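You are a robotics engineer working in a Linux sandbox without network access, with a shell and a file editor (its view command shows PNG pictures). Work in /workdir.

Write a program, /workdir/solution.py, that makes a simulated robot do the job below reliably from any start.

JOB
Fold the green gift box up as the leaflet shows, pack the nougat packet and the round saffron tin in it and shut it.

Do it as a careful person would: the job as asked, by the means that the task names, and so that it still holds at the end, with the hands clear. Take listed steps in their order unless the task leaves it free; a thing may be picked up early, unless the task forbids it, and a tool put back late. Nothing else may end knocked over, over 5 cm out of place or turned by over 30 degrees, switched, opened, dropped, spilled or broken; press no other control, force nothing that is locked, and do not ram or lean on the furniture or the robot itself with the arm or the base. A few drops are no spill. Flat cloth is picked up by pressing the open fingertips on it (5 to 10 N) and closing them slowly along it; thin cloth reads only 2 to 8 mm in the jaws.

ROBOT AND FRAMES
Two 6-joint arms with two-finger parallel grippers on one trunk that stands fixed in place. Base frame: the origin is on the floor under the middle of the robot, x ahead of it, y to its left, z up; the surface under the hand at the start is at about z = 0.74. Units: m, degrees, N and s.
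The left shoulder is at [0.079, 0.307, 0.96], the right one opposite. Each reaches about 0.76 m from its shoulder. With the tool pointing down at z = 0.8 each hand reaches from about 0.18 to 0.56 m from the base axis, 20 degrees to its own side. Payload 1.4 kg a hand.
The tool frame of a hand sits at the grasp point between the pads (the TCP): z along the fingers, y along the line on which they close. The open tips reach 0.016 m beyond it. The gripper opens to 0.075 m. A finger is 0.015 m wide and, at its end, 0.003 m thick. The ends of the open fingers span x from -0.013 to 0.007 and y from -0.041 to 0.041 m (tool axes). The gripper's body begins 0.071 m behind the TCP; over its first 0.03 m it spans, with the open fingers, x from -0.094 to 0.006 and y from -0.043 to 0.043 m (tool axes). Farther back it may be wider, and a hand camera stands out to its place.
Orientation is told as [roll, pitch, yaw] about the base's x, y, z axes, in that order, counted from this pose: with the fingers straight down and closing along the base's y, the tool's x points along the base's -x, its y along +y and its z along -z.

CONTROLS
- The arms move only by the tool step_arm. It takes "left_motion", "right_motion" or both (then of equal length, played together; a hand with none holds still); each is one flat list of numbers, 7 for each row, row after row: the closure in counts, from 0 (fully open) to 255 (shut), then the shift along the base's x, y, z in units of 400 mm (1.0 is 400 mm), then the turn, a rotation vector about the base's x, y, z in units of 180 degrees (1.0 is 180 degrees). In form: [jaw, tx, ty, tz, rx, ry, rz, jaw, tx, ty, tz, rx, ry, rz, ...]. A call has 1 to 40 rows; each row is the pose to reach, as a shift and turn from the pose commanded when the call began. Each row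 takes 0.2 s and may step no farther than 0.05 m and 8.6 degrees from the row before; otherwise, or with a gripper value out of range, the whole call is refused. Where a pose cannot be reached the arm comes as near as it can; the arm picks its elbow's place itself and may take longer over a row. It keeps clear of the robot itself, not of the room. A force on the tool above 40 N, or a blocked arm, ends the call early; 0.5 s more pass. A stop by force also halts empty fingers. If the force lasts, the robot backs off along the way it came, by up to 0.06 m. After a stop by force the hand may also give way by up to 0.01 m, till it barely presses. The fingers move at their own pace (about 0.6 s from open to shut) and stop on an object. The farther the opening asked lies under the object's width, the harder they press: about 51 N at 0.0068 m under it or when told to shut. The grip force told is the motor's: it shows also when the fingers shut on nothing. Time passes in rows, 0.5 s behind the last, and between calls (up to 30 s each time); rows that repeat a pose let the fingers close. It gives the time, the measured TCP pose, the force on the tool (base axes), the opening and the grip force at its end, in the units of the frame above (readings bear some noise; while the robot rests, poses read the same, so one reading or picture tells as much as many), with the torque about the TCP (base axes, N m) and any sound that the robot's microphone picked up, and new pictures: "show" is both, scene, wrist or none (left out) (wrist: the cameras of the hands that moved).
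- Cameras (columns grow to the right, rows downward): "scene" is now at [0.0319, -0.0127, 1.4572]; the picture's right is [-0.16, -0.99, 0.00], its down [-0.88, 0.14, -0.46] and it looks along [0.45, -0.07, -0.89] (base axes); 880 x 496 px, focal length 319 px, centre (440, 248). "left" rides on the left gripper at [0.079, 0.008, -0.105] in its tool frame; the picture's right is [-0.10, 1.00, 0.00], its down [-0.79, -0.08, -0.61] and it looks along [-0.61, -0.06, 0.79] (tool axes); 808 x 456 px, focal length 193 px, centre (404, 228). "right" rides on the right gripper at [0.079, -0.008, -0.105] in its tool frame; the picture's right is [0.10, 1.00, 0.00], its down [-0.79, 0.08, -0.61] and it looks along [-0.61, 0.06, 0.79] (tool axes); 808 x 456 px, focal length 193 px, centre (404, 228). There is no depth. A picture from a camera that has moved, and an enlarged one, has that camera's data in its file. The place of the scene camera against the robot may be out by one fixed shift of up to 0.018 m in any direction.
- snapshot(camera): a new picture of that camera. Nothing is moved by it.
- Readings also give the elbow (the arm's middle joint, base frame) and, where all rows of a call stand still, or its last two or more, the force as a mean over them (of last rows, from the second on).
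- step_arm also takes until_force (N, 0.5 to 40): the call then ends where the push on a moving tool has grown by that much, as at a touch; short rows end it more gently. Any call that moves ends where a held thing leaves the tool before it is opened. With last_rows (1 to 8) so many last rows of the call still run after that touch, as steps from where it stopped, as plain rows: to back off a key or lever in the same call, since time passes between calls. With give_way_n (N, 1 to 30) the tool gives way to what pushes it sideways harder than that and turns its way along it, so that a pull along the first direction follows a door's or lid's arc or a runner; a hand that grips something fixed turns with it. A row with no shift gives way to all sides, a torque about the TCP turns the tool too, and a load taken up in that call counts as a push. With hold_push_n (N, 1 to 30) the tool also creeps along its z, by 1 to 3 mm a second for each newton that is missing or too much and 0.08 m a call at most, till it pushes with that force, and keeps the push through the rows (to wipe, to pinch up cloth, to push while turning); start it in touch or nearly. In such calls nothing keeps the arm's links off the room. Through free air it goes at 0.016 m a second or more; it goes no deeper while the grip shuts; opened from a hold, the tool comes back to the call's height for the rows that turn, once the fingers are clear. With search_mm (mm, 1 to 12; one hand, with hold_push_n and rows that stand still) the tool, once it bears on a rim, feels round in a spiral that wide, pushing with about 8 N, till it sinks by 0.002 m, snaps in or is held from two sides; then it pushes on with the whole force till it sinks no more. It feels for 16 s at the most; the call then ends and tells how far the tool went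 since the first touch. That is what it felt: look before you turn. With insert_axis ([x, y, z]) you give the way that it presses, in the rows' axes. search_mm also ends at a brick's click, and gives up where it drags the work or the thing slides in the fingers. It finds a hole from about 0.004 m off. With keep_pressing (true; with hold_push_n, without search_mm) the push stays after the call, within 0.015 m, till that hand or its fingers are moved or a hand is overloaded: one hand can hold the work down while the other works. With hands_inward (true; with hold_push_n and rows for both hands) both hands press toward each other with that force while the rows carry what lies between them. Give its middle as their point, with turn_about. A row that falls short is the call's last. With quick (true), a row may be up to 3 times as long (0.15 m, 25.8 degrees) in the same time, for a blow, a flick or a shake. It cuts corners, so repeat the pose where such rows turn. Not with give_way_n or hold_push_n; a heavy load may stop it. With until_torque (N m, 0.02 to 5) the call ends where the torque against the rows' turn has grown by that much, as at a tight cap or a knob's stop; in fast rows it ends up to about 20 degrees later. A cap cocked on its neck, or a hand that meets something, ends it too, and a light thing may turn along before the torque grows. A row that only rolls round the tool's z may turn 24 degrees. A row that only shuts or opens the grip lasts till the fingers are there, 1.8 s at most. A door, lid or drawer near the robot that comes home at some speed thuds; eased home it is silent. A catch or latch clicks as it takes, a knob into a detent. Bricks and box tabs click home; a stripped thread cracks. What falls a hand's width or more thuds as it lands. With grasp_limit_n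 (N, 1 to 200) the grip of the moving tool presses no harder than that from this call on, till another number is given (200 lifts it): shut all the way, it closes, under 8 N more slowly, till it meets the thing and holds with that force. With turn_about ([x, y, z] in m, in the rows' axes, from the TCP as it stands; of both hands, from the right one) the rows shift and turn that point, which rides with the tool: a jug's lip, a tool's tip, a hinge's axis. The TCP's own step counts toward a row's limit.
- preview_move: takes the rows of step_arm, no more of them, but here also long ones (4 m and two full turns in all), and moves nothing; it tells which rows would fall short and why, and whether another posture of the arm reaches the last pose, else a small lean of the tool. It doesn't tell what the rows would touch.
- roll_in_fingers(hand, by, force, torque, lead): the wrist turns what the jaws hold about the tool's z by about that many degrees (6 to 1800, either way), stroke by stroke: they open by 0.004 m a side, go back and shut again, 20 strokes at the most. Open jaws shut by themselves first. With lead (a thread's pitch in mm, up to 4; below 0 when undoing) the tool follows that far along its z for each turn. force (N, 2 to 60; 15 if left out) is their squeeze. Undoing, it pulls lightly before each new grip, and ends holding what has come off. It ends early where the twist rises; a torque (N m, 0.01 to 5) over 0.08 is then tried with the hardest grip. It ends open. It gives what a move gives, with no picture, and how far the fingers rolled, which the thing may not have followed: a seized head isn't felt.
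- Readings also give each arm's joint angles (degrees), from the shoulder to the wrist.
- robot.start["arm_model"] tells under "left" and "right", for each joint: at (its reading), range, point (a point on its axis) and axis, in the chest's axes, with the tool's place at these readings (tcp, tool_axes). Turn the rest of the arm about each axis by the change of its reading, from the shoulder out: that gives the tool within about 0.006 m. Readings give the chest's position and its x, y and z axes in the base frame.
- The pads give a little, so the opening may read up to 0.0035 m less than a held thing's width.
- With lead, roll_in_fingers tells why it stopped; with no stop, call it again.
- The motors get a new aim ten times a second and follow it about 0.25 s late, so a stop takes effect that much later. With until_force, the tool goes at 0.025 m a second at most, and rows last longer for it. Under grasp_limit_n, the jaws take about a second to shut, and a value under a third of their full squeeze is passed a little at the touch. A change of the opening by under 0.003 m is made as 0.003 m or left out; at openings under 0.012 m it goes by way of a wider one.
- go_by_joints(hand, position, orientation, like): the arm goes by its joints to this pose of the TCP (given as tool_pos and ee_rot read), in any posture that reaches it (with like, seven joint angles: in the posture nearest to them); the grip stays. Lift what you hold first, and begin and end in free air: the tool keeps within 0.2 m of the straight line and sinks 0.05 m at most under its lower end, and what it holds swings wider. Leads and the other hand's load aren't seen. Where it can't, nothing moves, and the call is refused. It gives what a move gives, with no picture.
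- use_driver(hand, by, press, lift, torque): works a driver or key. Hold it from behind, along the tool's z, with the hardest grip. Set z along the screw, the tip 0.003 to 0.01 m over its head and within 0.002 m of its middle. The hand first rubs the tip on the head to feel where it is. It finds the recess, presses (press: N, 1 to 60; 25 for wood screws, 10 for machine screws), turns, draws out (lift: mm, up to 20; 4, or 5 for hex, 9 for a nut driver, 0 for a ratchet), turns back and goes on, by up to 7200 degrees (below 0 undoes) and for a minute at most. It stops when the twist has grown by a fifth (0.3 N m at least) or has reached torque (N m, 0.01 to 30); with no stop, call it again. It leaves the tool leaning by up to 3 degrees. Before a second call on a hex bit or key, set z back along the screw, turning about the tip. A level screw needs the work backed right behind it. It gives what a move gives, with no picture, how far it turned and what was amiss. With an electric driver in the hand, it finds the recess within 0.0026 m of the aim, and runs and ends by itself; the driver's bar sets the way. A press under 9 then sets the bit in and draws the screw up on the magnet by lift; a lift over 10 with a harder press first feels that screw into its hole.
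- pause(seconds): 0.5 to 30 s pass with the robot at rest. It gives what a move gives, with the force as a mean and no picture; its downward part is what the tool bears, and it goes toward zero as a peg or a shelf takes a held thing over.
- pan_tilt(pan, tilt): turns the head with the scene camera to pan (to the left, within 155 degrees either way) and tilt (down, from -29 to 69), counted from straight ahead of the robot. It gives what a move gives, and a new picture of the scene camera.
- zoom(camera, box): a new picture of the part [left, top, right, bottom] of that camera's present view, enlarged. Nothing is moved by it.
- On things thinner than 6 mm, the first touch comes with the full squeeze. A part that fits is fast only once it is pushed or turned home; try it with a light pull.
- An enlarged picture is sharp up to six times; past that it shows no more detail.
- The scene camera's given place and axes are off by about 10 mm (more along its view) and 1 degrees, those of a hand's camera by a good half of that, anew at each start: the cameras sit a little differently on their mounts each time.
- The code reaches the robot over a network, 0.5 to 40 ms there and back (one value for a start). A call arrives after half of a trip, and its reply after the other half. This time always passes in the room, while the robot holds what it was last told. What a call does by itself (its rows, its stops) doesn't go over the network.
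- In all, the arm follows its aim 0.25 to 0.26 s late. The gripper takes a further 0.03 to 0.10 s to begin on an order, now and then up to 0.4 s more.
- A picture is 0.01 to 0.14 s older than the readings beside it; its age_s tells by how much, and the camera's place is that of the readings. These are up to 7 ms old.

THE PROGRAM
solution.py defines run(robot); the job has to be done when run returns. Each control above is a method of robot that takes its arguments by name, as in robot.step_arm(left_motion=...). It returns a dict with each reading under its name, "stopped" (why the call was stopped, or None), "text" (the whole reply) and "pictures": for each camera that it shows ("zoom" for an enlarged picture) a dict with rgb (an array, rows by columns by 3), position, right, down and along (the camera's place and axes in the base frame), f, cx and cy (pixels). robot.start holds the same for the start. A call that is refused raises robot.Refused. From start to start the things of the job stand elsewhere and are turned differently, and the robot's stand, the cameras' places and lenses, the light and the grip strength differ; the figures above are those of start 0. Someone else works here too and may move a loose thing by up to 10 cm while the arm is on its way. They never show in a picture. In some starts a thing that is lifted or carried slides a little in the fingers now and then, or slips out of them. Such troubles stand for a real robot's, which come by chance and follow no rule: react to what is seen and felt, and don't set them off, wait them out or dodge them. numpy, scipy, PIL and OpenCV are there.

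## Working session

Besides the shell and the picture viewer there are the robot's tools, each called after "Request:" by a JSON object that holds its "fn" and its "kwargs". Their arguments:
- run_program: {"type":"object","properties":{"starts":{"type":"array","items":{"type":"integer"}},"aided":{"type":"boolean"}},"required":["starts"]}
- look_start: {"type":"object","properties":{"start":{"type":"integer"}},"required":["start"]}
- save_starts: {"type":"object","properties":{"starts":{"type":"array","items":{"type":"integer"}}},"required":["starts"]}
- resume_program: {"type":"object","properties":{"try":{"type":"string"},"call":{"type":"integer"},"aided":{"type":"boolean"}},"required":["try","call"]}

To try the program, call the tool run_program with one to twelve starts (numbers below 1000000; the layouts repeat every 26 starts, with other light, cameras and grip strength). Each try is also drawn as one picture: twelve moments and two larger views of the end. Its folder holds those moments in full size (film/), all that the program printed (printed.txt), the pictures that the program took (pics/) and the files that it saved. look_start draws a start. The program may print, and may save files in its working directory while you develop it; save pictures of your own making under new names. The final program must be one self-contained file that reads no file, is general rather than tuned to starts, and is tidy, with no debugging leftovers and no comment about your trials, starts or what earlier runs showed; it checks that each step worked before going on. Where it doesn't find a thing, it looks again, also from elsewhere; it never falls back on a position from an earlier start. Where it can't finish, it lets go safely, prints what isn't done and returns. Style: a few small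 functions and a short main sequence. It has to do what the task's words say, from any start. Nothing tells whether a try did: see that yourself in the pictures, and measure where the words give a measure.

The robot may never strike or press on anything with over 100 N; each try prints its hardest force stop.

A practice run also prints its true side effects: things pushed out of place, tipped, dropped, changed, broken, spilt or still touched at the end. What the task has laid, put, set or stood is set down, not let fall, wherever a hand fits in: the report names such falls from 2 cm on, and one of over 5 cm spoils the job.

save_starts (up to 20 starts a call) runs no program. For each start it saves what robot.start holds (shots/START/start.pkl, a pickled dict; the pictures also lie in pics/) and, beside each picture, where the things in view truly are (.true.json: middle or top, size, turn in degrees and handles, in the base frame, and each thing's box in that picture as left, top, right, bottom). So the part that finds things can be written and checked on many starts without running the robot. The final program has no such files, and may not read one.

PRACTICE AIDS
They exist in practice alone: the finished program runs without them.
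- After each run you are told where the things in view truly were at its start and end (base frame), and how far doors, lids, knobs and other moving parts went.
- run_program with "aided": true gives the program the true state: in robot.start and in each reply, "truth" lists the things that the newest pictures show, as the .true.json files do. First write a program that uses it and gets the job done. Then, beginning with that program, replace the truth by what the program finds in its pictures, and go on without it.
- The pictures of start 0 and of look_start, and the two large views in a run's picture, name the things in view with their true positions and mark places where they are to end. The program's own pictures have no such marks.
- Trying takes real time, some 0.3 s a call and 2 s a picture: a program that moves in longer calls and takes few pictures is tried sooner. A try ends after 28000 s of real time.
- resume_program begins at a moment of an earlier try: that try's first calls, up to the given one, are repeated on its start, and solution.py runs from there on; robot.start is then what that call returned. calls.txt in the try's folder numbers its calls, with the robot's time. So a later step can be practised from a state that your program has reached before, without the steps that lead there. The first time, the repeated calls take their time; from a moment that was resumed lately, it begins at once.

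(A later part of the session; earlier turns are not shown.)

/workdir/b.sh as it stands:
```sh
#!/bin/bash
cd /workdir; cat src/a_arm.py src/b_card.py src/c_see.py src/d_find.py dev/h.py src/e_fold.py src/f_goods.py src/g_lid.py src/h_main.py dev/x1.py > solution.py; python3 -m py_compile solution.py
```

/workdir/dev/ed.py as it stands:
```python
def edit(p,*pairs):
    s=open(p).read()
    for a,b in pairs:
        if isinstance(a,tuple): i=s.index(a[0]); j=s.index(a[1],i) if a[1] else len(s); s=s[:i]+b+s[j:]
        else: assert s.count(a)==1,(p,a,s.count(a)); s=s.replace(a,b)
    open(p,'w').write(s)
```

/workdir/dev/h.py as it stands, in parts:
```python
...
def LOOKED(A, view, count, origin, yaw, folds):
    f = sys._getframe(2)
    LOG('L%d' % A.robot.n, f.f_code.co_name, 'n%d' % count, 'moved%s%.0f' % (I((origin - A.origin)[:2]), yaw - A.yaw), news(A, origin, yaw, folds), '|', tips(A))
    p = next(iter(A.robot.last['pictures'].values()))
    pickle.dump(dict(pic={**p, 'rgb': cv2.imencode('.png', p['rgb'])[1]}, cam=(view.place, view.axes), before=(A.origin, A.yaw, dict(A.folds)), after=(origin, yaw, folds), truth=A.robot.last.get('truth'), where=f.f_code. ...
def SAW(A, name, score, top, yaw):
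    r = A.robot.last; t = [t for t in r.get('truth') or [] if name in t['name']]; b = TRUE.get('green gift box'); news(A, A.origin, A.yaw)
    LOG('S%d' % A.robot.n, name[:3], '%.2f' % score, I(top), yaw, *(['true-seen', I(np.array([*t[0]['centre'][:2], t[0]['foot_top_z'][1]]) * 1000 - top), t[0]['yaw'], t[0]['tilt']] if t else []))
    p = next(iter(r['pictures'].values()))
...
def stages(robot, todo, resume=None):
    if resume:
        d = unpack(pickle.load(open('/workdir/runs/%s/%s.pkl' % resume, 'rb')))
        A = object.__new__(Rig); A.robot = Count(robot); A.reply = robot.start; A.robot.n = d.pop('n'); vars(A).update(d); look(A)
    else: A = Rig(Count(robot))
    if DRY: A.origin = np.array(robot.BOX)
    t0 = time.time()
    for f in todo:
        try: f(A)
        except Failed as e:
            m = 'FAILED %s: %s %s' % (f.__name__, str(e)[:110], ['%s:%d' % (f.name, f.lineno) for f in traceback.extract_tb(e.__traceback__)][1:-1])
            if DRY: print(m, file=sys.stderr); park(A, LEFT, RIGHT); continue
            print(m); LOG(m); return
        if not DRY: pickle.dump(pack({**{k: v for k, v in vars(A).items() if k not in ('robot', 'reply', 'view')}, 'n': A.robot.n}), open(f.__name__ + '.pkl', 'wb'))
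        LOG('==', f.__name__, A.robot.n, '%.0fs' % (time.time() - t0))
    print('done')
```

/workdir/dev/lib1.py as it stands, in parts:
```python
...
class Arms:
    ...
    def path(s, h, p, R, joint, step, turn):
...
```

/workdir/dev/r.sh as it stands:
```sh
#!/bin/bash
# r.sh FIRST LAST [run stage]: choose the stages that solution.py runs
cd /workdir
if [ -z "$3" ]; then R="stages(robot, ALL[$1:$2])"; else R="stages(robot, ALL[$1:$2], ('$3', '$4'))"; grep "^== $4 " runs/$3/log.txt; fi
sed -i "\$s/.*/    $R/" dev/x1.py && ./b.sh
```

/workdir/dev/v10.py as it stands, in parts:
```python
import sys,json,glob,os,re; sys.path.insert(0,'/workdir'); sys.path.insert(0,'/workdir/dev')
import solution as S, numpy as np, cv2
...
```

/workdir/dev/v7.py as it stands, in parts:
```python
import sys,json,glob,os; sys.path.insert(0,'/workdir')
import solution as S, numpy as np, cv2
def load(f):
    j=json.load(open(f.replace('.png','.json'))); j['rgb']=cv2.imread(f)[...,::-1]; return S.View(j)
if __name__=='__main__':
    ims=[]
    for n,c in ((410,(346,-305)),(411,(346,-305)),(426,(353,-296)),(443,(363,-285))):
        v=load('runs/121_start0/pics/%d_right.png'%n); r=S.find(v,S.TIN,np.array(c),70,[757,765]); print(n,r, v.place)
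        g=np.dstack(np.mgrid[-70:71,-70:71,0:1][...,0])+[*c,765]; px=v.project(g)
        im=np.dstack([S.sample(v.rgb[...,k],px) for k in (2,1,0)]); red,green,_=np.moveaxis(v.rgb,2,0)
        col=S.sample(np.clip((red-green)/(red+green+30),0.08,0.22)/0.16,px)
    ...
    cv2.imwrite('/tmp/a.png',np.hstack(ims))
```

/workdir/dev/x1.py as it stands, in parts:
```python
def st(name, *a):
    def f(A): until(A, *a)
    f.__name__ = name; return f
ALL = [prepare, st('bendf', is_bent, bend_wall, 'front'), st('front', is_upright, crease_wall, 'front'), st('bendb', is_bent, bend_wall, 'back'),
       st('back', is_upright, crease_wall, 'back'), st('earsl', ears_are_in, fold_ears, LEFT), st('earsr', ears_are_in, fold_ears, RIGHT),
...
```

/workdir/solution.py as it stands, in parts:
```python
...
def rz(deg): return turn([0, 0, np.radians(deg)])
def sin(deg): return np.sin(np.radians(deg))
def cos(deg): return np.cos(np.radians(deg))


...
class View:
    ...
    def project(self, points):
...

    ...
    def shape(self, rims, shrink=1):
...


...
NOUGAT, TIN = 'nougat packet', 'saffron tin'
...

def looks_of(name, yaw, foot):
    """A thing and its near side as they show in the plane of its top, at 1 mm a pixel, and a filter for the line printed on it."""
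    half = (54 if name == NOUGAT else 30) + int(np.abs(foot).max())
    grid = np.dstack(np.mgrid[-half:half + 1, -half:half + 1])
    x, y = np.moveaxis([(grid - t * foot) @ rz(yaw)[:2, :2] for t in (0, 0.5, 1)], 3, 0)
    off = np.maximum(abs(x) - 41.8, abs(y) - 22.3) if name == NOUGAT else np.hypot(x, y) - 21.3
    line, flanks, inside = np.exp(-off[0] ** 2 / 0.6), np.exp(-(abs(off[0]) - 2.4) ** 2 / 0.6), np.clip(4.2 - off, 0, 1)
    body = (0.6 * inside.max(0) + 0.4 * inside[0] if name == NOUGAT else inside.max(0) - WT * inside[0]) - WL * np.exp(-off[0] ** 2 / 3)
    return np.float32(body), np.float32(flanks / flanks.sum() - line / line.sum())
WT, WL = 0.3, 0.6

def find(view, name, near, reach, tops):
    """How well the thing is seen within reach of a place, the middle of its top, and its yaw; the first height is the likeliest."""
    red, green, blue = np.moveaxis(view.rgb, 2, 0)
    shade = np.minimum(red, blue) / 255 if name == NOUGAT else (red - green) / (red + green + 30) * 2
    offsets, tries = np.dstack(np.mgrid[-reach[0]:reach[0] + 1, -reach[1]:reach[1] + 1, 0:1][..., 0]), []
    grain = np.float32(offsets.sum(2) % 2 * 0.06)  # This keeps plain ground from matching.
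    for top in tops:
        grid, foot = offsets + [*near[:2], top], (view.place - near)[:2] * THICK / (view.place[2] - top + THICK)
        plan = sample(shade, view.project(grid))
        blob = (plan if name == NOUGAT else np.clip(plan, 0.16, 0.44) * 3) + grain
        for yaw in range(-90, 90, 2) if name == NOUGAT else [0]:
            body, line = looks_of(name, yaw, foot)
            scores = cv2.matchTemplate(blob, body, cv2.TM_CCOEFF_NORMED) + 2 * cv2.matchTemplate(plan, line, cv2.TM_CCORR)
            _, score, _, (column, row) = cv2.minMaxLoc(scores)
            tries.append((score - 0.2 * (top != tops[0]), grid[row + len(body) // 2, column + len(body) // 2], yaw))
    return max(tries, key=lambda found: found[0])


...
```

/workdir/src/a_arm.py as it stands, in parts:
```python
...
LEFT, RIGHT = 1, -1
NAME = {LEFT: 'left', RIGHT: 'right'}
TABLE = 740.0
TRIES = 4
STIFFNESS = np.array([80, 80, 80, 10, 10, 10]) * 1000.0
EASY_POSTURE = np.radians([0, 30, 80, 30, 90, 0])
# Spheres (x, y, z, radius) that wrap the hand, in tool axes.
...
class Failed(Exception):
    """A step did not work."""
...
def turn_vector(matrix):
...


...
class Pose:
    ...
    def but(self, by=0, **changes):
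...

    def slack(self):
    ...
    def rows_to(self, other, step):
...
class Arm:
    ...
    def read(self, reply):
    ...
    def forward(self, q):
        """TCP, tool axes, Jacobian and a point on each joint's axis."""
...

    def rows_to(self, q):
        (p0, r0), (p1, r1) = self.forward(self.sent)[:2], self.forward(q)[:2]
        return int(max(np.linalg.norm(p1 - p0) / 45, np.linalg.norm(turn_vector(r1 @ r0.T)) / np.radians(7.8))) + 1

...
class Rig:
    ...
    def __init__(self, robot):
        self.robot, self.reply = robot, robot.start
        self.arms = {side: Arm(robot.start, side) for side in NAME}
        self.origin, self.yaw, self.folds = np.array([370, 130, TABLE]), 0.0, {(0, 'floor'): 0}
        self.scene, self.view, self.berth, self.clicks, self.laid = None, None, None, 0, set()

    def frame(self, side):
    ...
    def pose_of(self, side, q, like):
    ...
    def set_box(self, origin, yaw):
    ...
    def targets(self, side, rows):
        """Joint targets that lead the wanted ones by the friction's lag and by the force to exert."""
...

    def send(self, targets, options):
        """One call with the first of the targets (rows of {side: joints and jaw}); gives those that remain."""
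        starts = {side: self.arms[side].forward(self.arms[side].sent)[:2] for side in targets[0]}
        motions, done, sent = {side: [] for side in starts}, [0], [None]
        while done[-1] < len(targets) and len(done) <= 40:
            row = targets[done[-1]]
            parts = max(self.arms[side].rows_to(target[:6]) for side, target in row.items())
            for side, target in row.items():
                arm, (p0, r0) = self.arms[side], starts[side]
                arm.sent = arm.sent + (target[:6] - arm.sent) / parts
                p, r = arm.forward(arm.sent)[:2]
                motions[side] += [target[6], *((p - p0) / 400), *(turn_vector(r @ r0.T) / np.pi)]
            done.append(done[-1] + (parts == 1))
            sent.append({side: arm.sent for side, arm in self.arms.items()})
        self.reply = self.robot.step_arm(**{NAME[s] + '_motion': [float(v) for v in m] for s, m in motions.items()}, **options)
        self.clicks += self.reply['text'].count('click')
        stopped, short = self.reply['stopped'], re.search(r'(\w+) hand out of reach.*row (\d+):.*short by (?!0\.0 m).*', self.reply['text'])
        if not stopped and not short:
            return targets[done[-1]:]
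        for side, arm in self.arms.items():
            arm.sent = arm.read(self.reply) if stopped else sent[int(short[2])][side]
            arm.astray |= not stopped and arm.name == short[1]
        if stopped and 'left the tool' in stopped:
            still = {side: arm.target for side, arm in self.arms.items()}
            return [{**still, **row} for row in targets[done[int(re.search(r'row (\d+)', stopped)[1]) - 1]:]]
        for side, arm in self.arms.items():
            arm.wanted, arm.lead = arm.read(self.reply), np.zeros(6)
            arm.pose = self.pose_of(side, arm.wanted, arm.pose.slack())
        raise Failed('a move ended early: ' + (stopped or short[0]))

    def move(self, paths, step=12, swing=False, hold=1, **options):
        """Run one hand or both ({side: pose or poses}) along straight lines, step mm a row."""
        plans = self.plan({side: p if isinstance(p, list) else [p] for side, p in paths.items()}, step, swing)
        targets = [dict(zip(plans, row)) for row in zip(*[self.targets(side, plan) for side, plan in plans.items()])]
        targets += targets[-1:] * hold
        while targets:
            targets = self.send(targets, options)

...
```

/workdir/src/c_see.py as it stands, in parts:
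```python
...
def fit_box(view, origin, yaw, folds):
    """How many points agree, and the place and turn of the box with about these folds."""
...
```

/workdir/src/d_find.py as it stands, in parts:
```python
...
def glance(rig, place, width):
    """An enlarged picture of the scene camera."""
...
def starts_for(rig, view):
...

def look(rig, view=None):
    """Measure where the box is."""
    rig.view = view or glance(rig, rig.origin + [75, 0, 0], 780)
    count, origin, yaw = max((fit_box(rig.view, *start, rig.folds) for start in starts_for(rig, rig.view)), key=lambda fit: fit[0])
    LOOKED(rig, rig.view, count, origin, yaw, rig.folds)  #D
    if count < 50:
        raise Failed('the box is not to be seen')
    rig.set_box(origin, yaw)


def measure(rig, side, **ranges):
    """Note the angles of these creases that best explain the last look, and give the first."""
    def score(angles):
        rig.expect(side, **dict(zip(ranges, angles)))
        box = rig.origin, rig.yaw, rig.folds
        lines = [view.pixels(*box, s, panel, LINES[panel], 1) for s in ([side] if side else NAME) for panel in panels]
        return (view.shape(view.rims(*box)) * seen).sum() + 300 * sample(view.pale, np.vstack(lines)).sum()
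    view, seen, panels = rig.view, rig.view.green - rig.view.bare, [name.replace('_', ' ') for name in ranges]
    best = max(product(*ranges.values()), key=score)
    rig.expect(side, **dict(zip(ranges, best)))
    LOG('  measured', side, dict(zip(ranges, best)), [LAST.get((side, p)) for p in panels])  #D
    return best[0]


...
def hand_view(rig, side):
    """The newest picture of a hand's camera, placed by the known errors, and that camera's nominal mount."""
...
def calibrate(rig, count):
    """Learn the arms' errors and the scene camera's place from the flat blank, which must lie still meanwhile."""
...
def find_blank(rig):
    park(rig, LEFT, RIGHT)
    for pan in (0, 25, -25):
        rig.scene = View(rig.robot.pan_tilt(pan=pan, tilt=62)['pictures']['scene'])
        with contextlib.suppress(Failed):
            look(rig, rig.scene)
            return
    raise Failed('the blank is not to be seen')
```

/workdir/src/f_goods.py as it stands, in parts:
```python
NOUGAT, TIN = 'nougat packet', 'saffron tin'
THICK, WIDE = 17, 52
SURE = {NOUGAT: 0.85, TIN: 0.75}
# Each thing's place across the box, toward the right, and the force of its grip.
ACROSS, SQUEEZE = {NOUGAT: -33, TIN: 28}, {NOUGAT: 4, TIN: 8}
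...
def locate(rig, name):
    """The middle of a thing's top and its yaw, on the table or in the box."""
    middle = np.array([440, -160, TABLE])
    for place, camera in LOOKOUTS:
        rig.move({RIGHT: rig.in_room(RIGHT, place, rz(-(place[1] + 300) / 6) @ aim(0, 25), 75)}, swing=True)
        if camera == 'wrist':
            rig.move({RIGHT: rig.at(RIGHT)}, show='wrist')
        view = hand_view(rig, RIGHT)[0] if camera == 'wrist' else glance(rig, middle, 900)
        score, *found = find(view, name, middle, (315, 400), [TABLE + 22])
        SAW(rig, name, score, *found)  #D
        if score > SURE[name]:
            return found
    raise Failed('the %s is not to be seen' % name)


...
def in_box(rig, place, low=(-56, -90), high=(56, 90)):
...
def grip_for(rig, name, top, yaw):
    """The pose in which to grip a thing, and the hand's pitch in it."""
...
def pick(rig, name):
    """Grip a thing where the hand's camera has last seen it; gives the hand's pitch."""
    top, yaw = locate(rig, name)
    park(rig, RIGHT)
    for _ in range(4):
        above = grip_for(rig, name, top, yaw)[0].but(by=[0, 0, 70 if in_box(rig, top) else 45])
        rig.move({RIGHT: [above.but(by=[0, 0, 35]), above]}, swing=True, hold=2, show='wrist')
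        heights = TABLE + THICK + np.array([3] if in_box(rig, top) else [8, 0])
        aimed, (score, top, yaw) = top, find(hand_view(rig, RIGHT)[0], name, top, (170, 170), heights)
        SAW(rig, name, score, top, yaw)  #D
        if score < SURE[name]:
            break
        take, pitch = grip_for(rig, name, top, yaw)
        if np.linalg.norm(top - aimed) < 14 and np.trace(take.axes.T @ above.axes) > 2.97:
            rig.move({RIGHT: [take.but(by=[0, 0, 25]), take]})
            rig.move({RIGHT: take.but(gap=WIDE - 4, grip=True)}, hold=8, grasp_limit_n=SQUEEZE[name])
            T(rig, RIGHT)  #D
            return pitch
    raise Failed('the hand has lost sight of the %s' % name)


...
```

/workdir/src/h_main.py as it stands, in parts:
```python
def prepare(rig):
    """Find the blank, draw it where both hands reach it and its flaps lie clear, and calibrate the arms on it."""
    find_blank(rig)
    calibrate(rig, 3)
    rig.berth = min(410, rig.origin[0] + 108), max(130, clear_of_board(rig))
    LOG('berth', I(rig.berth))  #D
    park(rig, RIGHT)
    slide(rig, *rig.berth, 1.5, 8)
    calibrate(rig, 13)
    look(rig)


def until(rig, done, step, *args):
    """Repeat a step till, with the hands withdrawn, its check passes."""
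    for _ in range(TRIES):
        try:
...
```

View /tmp/a.png

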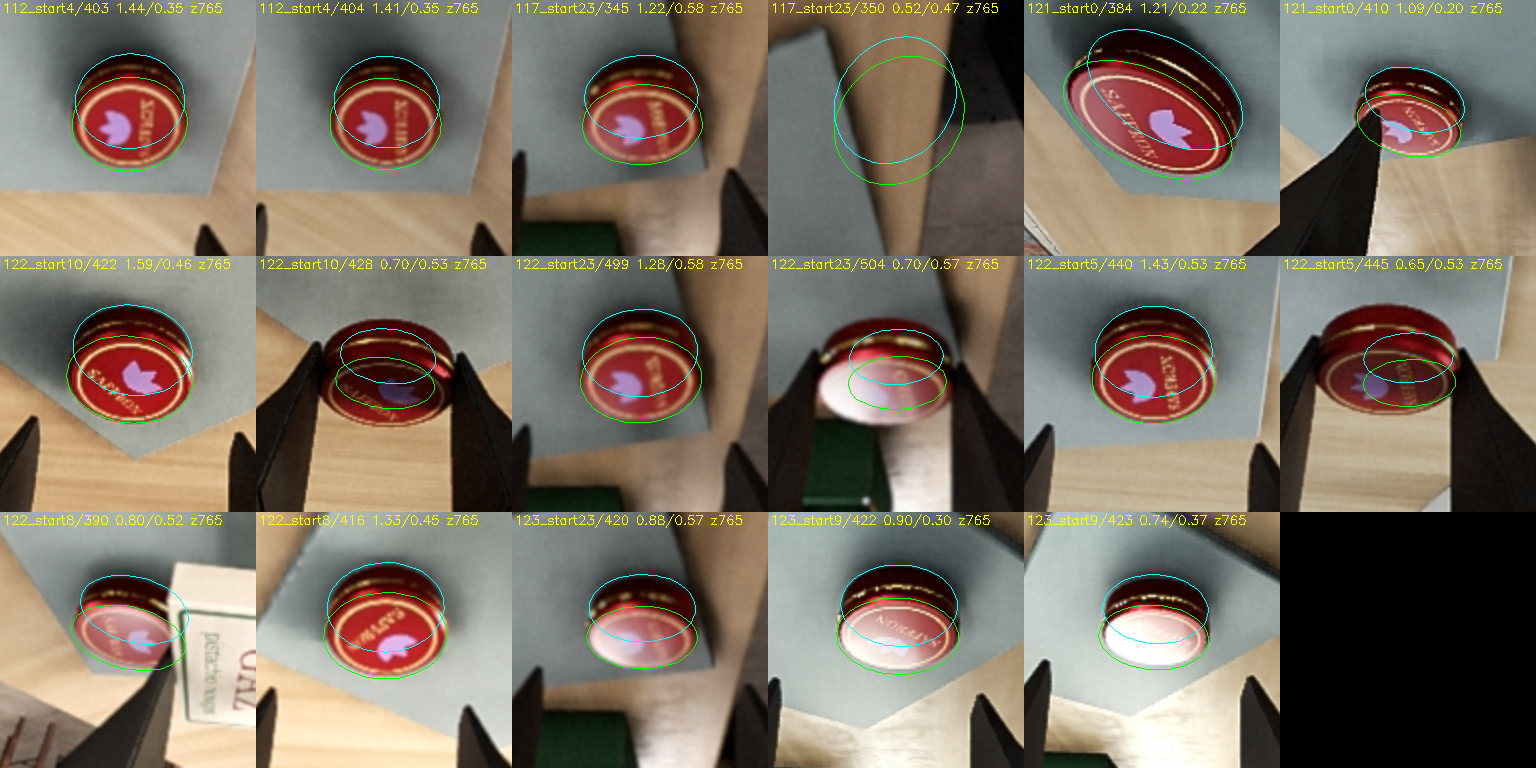

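```bash
cd /workdir; for w in "0.5 0.4" "0.5 0.2" "0.4 0.4" "0.6 0.3"; do echo; echo $w; python3 dev/v10.py saf $w; done; for w in "0.4 0.4" "0.4 1"; do echo; echo nou $w; python3 dev/v10.py nou $w; done
```

```text
0.5 0.4
1.37/0.43 1.34/0.44 1.16/0.55 0.49/0.47 1.14/0.26 1.04/0.20 1.51/0.44 0.68/0.51 1.22/0.55 0.71/0.57 1.36/0.52 0.62/0.52 0.74/0.51 1.26/0.45 0.87/0.56 0.91/0.32 0.79/0.31 
0.5 0.2
1.41/0.42 1.38/0.43 1.19/0.56 0.49/0.47 1.17/0.26 1.06/0.20 1.55/0.45 0.69/0.52 1.25/0.56 0.72/0.58 1.40/0.54 0.63/0.54 0.75/0.51 1.29/0.45 0.88/0.56 0.92/0.32 0.79/0.32 
0.4 0.4
1.43/0.38 1.40/0.39 1.21/0.58 0.51/0.47 1.20/0.24 1.08/0.20 1.57/0.46 0.70/0.53 1.27/0.58 0.71/0.58 1.42/0.53 0.64/0.53 0.78/0.51 1.32/0.46 0.88/0.56 0.91/0.31 0.77/0.35 
0.6 0.3
1.31/0.47 1.28/0.49 1.11/0.53 0.72/0.55 1.09/0.28 1.00/0.20 1.45/0.42 0.66/0.49 1.16/0.53 0.71/0.56 1.31/0.52 0.52/0.62 0.70/0.50 1.20/0.45 0.85/0.59 0.90/0.33 0.82/0.28 
nou 0.4 0.4
1.08/0.44 1.09/0.41 1.02/0.47 1.06/0.44 0.82/0.57 0.80/0.37 1.08/0.44 0.83/0.57 0.81/0.66 0.67/0.61 0.84/0.44 0.62/0.54 1.11/0.48 0.52/0.62 0.72/0.45 0.57/0.55 0.86/0.46 0.84/0.39 0.46/0.44 1.21/0.41 1.16/0.45 
nou 0.4 1
1.06/0.44 1.08/0.39 1.00/0.45 1.05/0.45 0.84/0.54 0.79/0.35 1.07/0.43 0.84/0.54 0.81/0.66 0.65/0.60 0.84/0.43 0.63/0.56 1.10/0.45 0.59/0.60 0.70/0.45 0.57/0.53 0.85/0.44 0.83/0.37 0.46/0.42 1.20/0.44 1.15/0.46 
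```

View /tmp/a.png

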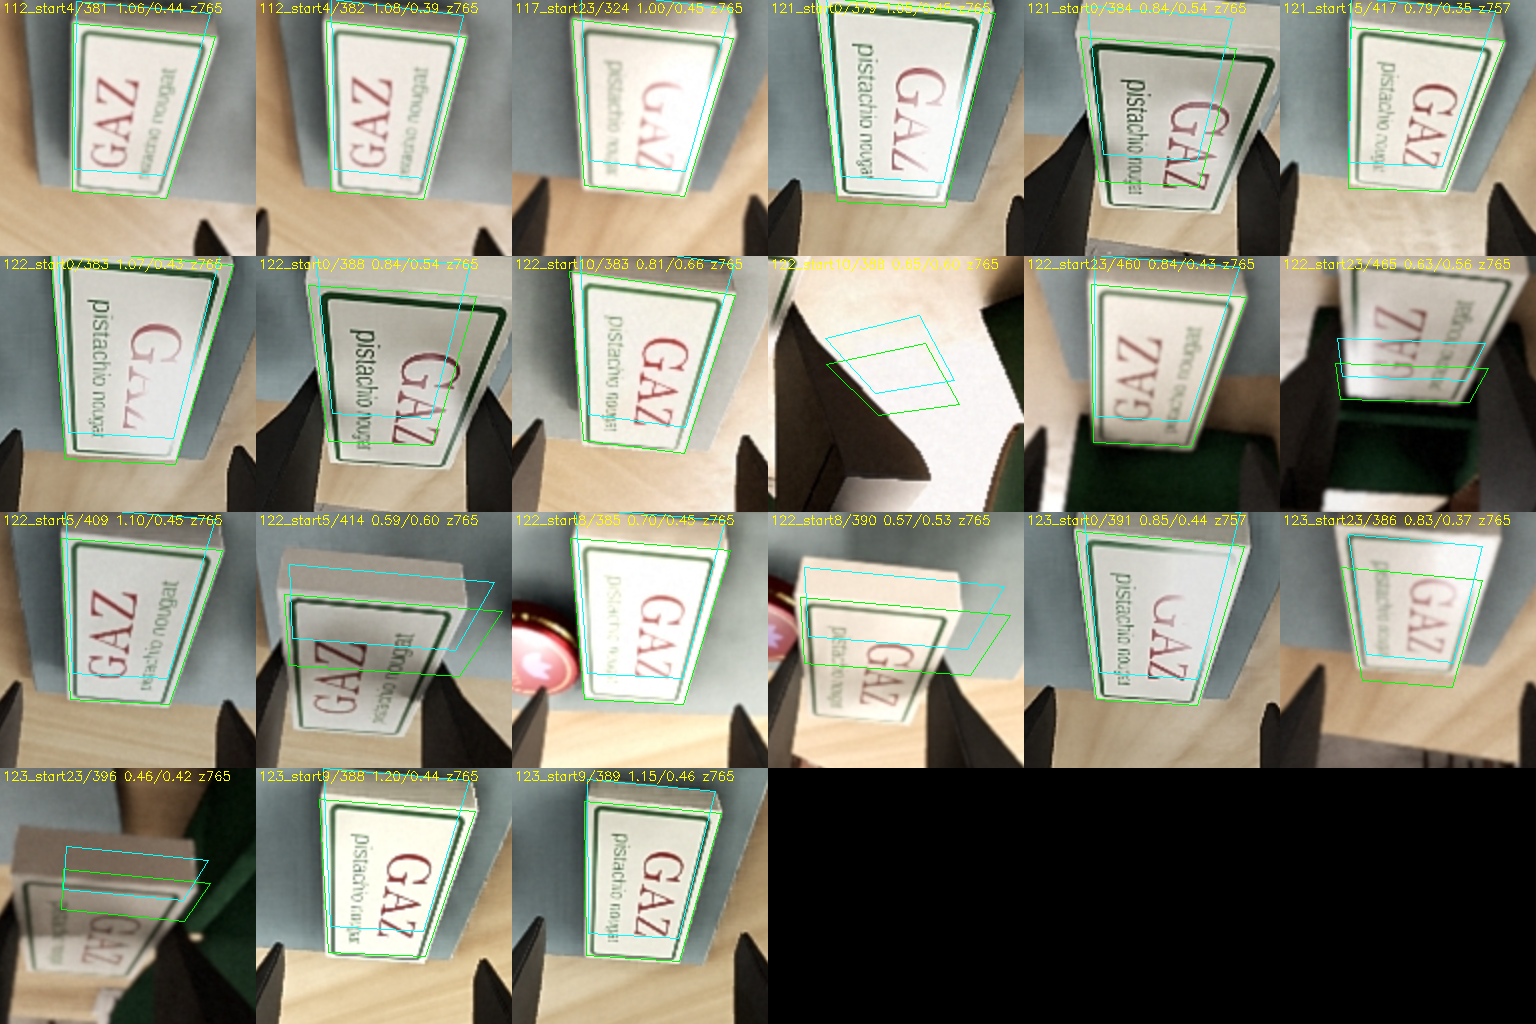

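```bash
cd /workdir; cat > /tmp/e.py <<'EOF'
import sys; sys.path.insert(0,'/workdir/dev')
from ed import edit
edit('src/f_goods.py',
(('def looks_of(name, yaw, foot):','def find('),'''def looks_of(name, yaw, foot):
    """A thing as it shows in the plane of its top at 1 mm a pixel, and a filter for the line printed round that top."""
    half = 56 if name == NOUGAT else 30 + int(np.abs(foot).max())
    grid = np.dstack(np.mgrid[-half:half + 1, -half:half + 1])
    if name == NOUGAT:
        off = (np.abs(grid @ rz(yaw)[:2, :2]) - [41.8, 22.3]).max(2)
        body = np.clip(4.2 - off, 0, 1) - np.exp(-off ** 2 / 3)
    else:
        # Glare may wash out the tin's lid, but not its near side.
        off, *lower = (np.linalg.norm(grid - t * foot, axis=2) - 21.3 for t in (0, 0.5, 1))
        body = (np.min([off, *lower], 0) < 3.7) - 0.45 * (off < 3.7)
    line, flanks = np.exp(-off ** 2 / 0.6), np.exp(-(np.abs(off) - 2.4) ** 2 / 0.6)
    return np.float32(body), np.float32(flanks / flanks.sum() - line / line.sum())


'''))
EOF
python3 /tmp/e.py; ./b.sh; python3 dev/v10.py saf; echo; python3 dev/v10.py nou; echo
cat > dev/v8.py <<'EOF'
import sys,json,glob,os; sys.path.insert(0,'/workdir'); sys.path.insert(0,'/workdir/dev')
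import solution as S, numpy as np, cv2
from v7 import load
def two(v,name):
    c=np.array([440,-160,740.]); r=S.find(v,name,c,(315,400),[762]); R=38 if name==S.TIN else 58
    pts=r[1]+np.c_[R*S.cos(np.arange(0,360,10)),R*S.sin(np.arange(0,360,10)),np.zeros(36)]
    hull=cv2.convexHull(np.int32(np.vstack([v.project(pts),v.project(pts-[0,0,20])])))
    cv2.fillPoly(v.rgb,[hull],(120,130,130)); r2=S.find(v,name,c,(315,400),[762])
    return '%.2f(%d,%d)/%.2f'%(r[0],*r[1][:2],r2[0])
for run in sorted(glob.glob('runs/12[1-3]_start*')):
    o=[]
    for f in sorted(glob.glob('%s/pics/*_zoom.png'%run)):
        v=load(f); c=v.project(np.array([440,-160,740.]))
        if np.abs(c-np.array(v.rgb.shape[1::-1])/2).max()<45: o.append(two(v,S.TIN))
    print(run[5:],*o[1:7])
EOF
python3 dev/v8.py
```

```text
1.44/0.39 1.42/0.39 1.22/0.57 0.49/0.45 1.20/0.23 1.09/0.20 1.59/0.45 0.71/0.52 1.28/0.56 0.71/0.57 1.44/0.54 0.64/0.54 0.76/0.50 1.33/0.45 0.88/0.55 0.91/0.32 0.77/0.34 
1.17/0.56 1.17/0.57 1.10/0.54 1.14/0.58 0.82/0.58 0.92/0.59 1.18/0.54 0.82/0.58 0.96/0.66 0.60/0.57 0.94/0.61 0.64/0.62 1.21/0.58 0.64/0.57 0.82/0.53 0.63/0.59 0.96/0.57 0.95/0.46 0.60/0.52 1.31/0.60 1.25/0.53 
121_start0 1.06(283,-325)/0.17 1.05(283,-325)/0.26 1.06(284,-325)/0.24 1.06(284,-325)/0.26 1.23(341,-283)/0.26 1.33(351,-271)/0.24
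121_start15 1.43(613,-282)/0.44 1.43(613,-282)/0.41 1.44(614,-282)/0.43 1.45(614,-282)/0.43 1.53(374,57)/0.43
121_start23 1.59(337,-141)/0.45
121_start8 1.32(408,-263)/0.49
122_start0 1.06(283,-325)/0.17 1.05(283,-325)/0.24 1.06(284,-325)/0.25 1.06(284,-325)/0.25 1.07(284,-325)/0.32 1.07(284,-325)/0.32
122_start10 1.30(619,-196)/0.49 1.30(619,-196)/0.52 1.31(620,-196)/0.54 1.31(619,-196)/0.50 1.55(421,76)/0.51
122_start23 1.58(337,-141)/0.45 1.64(311,-146)/0.52 1.64(311,-146)/0.55 1.64(311,-146)/0.55 1.61(408,53)/0.54
122_start5 1.60(480,-98)/0.41 1.61(481,-98)/0.50 1.61(481,-98)/0.50 1.63(481,-98)/0.50 1.58(393,75)/0.53
122_start8 1.32(408,-263)/0.50 1.30(408,-263)/0.50 1.29(407,-267)/0.49 1.30(407,-267)/0.48 1.61(414,46)/0.49
123_start0 1.06(283,-325)/0.17 1.05(283,-325)/0.24 1.05(283,-325)/0.25 1.05(283,-325)/0.24 1.70(387,94)/0.26
123_start15 1.43(613,-282)/0.44 1.43(613,-282)/0.43 1.43(613,-282)/0.44 1.43(613,-282)/0.44 1.45(385,63)/0.43
123_start21 1.49(579,-176)/0.49 1.50(579,-176)/0.51 1.50(579,-176)/0.51 1.50(579,-176)/0.50 1.71(428,79)/0.50
123_start23 1.60(337,-141)/0.45 1.66(312,-146)/0.57 1.66(312,-146)/0.58 1.66(312,-146)/0.59 1.62(312,-140)/0.59 1.71(413,58)/0.61
123_start9 1.25(263,-312)/0.35 1.22(263,-312)/0.35 1.22(263,-312)/0.35 1.23(263,-312)/0.35 1.23(263,-312)/0.35 1.23(263,-312)/0.35
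```

```bash
cd /workdir; nproc; cat > /tmp/e.py <<'EOF'
import sys; sys.path.insert(0,'/workdir/dev')
from ed import edit
edit('src/f_goods.py',
("SURE = {NOUGAT: 0.85, TIN: 0.75}\n",""),
("        if score > SURE[name]:\n","        if score > 0.85:\n"),
(("    for _ in range(4):\n        above","        take, pitch = grip_for"),'''    for rise in (0, 0, 20, 40):
        above = grip_for(rig, name, top, yaw)[0].but(by=[0, 0, rise + (70 if in_box(rig, top) else 45)])
        rig.move({RIGHT: [above.but(by=[0, 0, max(0, 35 - rise)]), above]}, swing=True, hold=2, show='wrist')
        heights = TABLE + THICK + np.array([3] if in_box(rig, top) else [8, 0])
        score, *found = find(hand_view(rig, RIGHT)[0], name, top, (170, 170), heights)
        SAW(rig, name, score, *found)  #D
        if score < 0.7:
            continue
        aimed, (top, yaw) = top, found
'''))
edit('src/a_arm.py',
("        self.scene, self.view, self.berth, self.clicks, self.laid = None, None, None, 0, set()\n",
 "        self.scene, self.view, self.berth = None, None, None\n        self.ready, self.clicks, self.laid = False, 0, set()\n"),
(("    def send(self, targets, options):","    def move(self, paths"),'''    def rows_for(self, targets):
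        """The rows of one call toward the targets, and after each row: how many targets are met and the joint angles sent."""
        sent = [{side: arm.sent for side, arm in self.arms.items()}]
        starts = {side: self.arms[side].forward(sent[0][side])[:2] for side in targets[0]}
        motions, met = {side: [] for side in starts}, [0]
        while met[-1] < len(targets) and len(met) <= 40:
            row, now = targets[met[-1]], dict(sent[-1])
            parts = max(self.arms[side].rows_between(now[side], target[:6]) for side, target in row.items())
            for side, target in row.items():
                now[side] = now[side] + (target[:6] - now[side]) / parts
                (p0, r0), (p, r) = starts[side], self.arms[side].forward(now[side])[:2]
                motions[side] += np.r_[target[6], (p - p0) / 400, turn_vector(r @ r0.T) / np.pi].tolist()
            met.append(met[-1] + (parts == 1))
            sent.append(now)
        return {NAME[side] + '_motion': motion for side, motion in motions.items()}, met, sent

    def send(self, targets, options):
        """One call with the first of the targets (rows of {side: joints and jaw}); gives those that remain."""
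        motions, met, sent = self.rows_for(targets)
        try:
            self.reply = self.robot.step_arm(**motions, **options)
        except self.robot.Refused as refusal:
            self.abandon(refusal)
        self.clicks += self.reply['text'].count('click')
        stopped, short = self.reply['stopped'], FELL_SHORT.search(self.reply['text'])
        for side, arm in self.arms.items():
            arm.sent = arm.read(self.reply) if stopped else sent[int(short[2]) if short else -1][side]
            arm.astray |= bool(short) and not stopped and arm.name == short[1]
        if stopped and 'left the tool' in stopped:
            still = {side: arm.target for side, arm in self.arms.items()}
            return [{**still, **row} for row in targets[met[int(re.search(r'row (\\d+)', stopped)[1]) - 1]:]]
        if stopped or short:
            self.abandon(stopped or short[0])
        return targets[met[-1]:]

    def abandon(self, why):
        """Give a move up, and count on from where the arms are."""
        for side, arm in self.arms.items():
            arm.wanted, arm.lead = arm.read(self.reply), np.zeros(6)
            arm.pose = self.pose_of(side, arm.wanted, arm.pose.slack())
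        raise Failed('a move ended early: %s' % why)

'''),
("    def rows_to(self, q):\n        (p0, r0), (p1, r1) = self.forward(self.sent)[:2], self.forward(q)[:2]\n","    def rows_between(self, q0, q1):\n        (p0, r0), (p1, r1) = self.forward(q0)[:2], self.forward(q1)[:2]\n"),
("TRIES = 4\n","TRIES = 4\nFELL_SHORT = re.compile(r'(\\w+) hand out of reach.*row (\\d+):.*short by (?!0\\.0 m).*')\n"))
edit('src/d_find.py',
(("def look(rig, view=None):","def measure("),'''def sees_box(rig, view):
    """Measure where the box is, if this view shows it."""
    count, origin, yaw = max((fit_box(view, *start, rig.folds) for start in starts_for(rig, view)), key=lambda fit: fit[0])
    LOOKED(rig, view, count, origin, yaw, rig.folds)  #D
    if count >= 50:
        rig.view = view
        rig.set_box(origin, yaw)
    return count >= 50


def look(rig):
    if not any(sees_box(rig, glance(rig, rig.origin + [75, 0, 0], width)) for width in (780, 1200)):
        raise Failed('the box is not to be seen')


'''),
("        with contextlib.suppress(Failed):\n            look(rig, rig.scene)\n            return\n","        if sees_box(rig, rig.scene):\n            return\n"))
edit('src/h_main.py',
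("    calibrate(rig, 13)\n    look(rig)\n","    calibrate(rig, 13)\n    rig.ready = True\n\n\ndef is_ready(rig):\n    return rig.ready\n"))
edit('dev/h.py',("    f = sys._getframe(2)\n","    f = sys._getframe(4 if sys._getframe(2).f_code.co_name == '<genexpr>' else 2)\n"))
edit('dev/x1.py',("ALL = [prepare,","ALL = [st('prepare', is_ready, prepare),"))
EOF
python3 /tmp/e.py; ./b.sh; grep -n "rows_to\|\.sent" src/*.py dev/dry.py; cat dev/dry.py; grep -h "zoom" -A0 runs/123_start9/calls.txt | head -2; cat runs/123_start9/pics/428_zoom.json
```

```text
2
src/a_arm.py:73:    def rows_to(self, other, step):
src/a_arm.py:97:        self.sent, self.wanted, self.lead, self.pose = self.read(start), self.read(start), np.zeros(6), None
src/a_arm.py:98:        self.target, self.astray = np.r_[self.sent, 0], False
src/a_arm.py:203:            count = int(max(last.rows_to(goal, step) for _, goal, _, last in legs)) + 1
src/a_arm.py:226:        sent = [{side: arm.sent for side, arm in self.arms.items()}]
src/a_arm.py:250:            arm.sent = arm.read(self.reply) if stopped else sent[int(short[2]) if short else -1][side]
src/a_arm.py:280:            arm.sent, arm.astray = arm.read(now), False
import sys; sys.path.insert(0,'/workdir')
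import pickle, solution as S, numpy as np, io,contextlib,os
class Fake:
    def __init__(s,b): s.start=pickle.load(open('/workdir/shots/0/start.pkl','rb')); s.BOX=b
    def __getattr__(s,n): return lambda **k: dict(s.start, pictures={'zoom':0}, text='clock heard: click, click', stopped=None, truth=[], left_grip_width=0.004, right_grip_width=0.004)
os.chdir('/tmp'); S.DRY=True
sys.path.insert(0,'/workdir/dev'); import col
pl=S.Rig.plan
def where():
    f=sys._getframe(3); return '%s:%d<%s:%d'%(f.f_code.co_name,f.f_lineno,f.f_back.f_code.co_name,f.f_back.f_lineno)
def plan(A,paths,step,swing):
    out=pl(A,paths,step,swing); n=len(next(iter(out.values()))); worst={}
    def note(k,v,lim):
        if v<lim and v<worst.get(k,(99,))[0]: worst[k]=(v,i)
    for i in list(range(0,n,2))+[n-1]:
        qs={s:(out[s][i][0] if s in out else A.arms[s].wanted) for s in S.NAME}
        ps={s:(out[s][i][1] if s in out else A.arms[s].pose) for s in S.NAME}
        ff={s:(0 if ps[s] is None else A.arms[s].forward(qs[s])[2][:3].T@A.frame(s)@ps[s].force/S.STIFFNESS) for s in qs}
        sp={s:A.arms[s].spheres(q+ff[s]) for s,q in qs.items()}
        for s in out:
            a=A.arms[s]; note(S.NAME[s][0]+'lead',230-np.linalg.norm(a.forward(qs[s]+ff[s])[0]-a.forward(qs[s])[0]),0)
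        d=np.linalg.norm(sp[1][0][:,None]-sp[-1][0],axis=2)-sp[1][1][:,None]-sp[-1][1]; a,b=np.unravel_index(d.argmin(),d.shape)
        note('LR(%d,%d)'%(a,b) if 0 else 'LR',d.min(),12)
        for s in out:
            a=A.arms[s]; m=np.degrees(np.abs(a.limits-(qs[s]+ff[s])[:,None]).min(1)); note(S.NAME[s][0]+'J%d'%(m.argmin()+1),m.min(),5)
            c,r=sp[s]; note(S.NAME[s][0]+'trunk',(np.linalg.norm(np.maximum(c[:,[0,2]]-[160,875],0),axis=1)-r).min(),5)
            q,p=out[s][i]; sw=swing and p is paths[s][0]
            if CHK:
                for h in col.chk(A.pose_of(s,q,p),S.half(A.folds,s),S.half(A.folds,-s),lim=7 if sw else 3).replace(' ear','_ear').split():
                    k,v=h.split(':')
                    if (sw and i>0) or '/f' not in k: note(S.NAME[s][0]+('*' if sw else ' ')+k,float(v),99)
    if worst: print('  ',where(),' '.join('%s=%.0f@%d/%d'%(k,*v,n) for k,v in worst.items()),file=sys.stderr)
    return out
S.look=S.glance=lambda *a,**k:None
S.fit_box=lambda v,o,y,g:(-abs(g[0,'back']-12),o,y)
S.measure=lambda A,s,**r:A.folds.get((s,list(r)[0].replace('_',' ')),0)
S.lies_flat=lambda *a:True; S.clear_of_board=lambda A:A.robot.r.BOX[1]; S.is_loaded=lambda A:True; S.has_clicked=lambda *a:sys._getframe(1).f_code.co_name=='until'
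def cal(A,n):
    for s in S.NAME:
        for w in S.VIEWS[:n]:
            p=S.Pose(w[:3],S.aim(*w[3:]))
            if A.room({s:[p]})>=8: A.move({s:p},swing=True)
        S.park(A,s)
LOC={}
def loc(A,name):
    for a,c in S.LOOKOUTS[::-1]: A.move({-1: A.in_room(-1, a, S.rz(-(a[1]+300)/6)@S.aim(0,25), 75)}, swing=True)
    if name in A.laid or os.environ.get('INBOX') and A.folds.get((1,'outer')): return A.origin+[8,-S.ACROSS[name],20],0
    return np.array([385,-315,765.]),(-75 if name==S.NOUGAT else 0)
S.locate=loc; S.hand_view=lambda *a:[0]; S.find=lambda v,n,top,*a:(2,top,-75 if n==S.NOUGAT and top[1]<0 else 0); S.SAW=lambda *a:0
S.Rig.tip=lambda A,s:A.at(s).p
S.calibrate=cal; S.find_blank=lambda A:S.park(A,1,-1)
CHK=os.environ.get('CHK','1')=='1'; S.Rig.plan=plan
for b in ([[345,50,740.]] if len(sys.argv)<2 else [[*([385]*(',' not in a)),*map(float,a.split(',')),740.] for a in sys.argv[1:]]):
    print(b,file=sys.stderr)
    try:
        with contextlib.redirect_stdout(io.StringIO()): S.run(Fake(b))
        print('ok',file=sys.stderr)
    except S.Failed as e:
        import traceback; print('FAIL',e,[(f.name,f.lineno) for f in traceback.extract_tb(e.__traceback__)][3:-3],file=sys.stderr)
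3 6.0 s zoom
--
{"position": [0.0339, -0.0001, 1.4581], "right": [-0.0013, -1.0, 0.0], "down": [-0.8826, 0.0011, -0.47], "along": [0.47, -0.0006, -0.8826], "f": 936.3, "cx": 536.9, "cy": 310.6, "age_s": 0.028}
```

```bash
cd /workdir; sed -i 's/^        if not DRY: pickle.dump(pack/        if not DRY: pickle.dump(pack/' dev/h.py; dev/r.sh 0 99; CHK=0 python3 dev/dry.py 345,50 2>&1 | tail -15
```

```text
[345.0, 50.0, 740.0]
   withdraw:761<until:1390 lJ4=2@3/4
   park:497<withdraw:762 lJ4=3@0/14
   withdraw:761<until:1390 rJ6=4@3/4
ok
```

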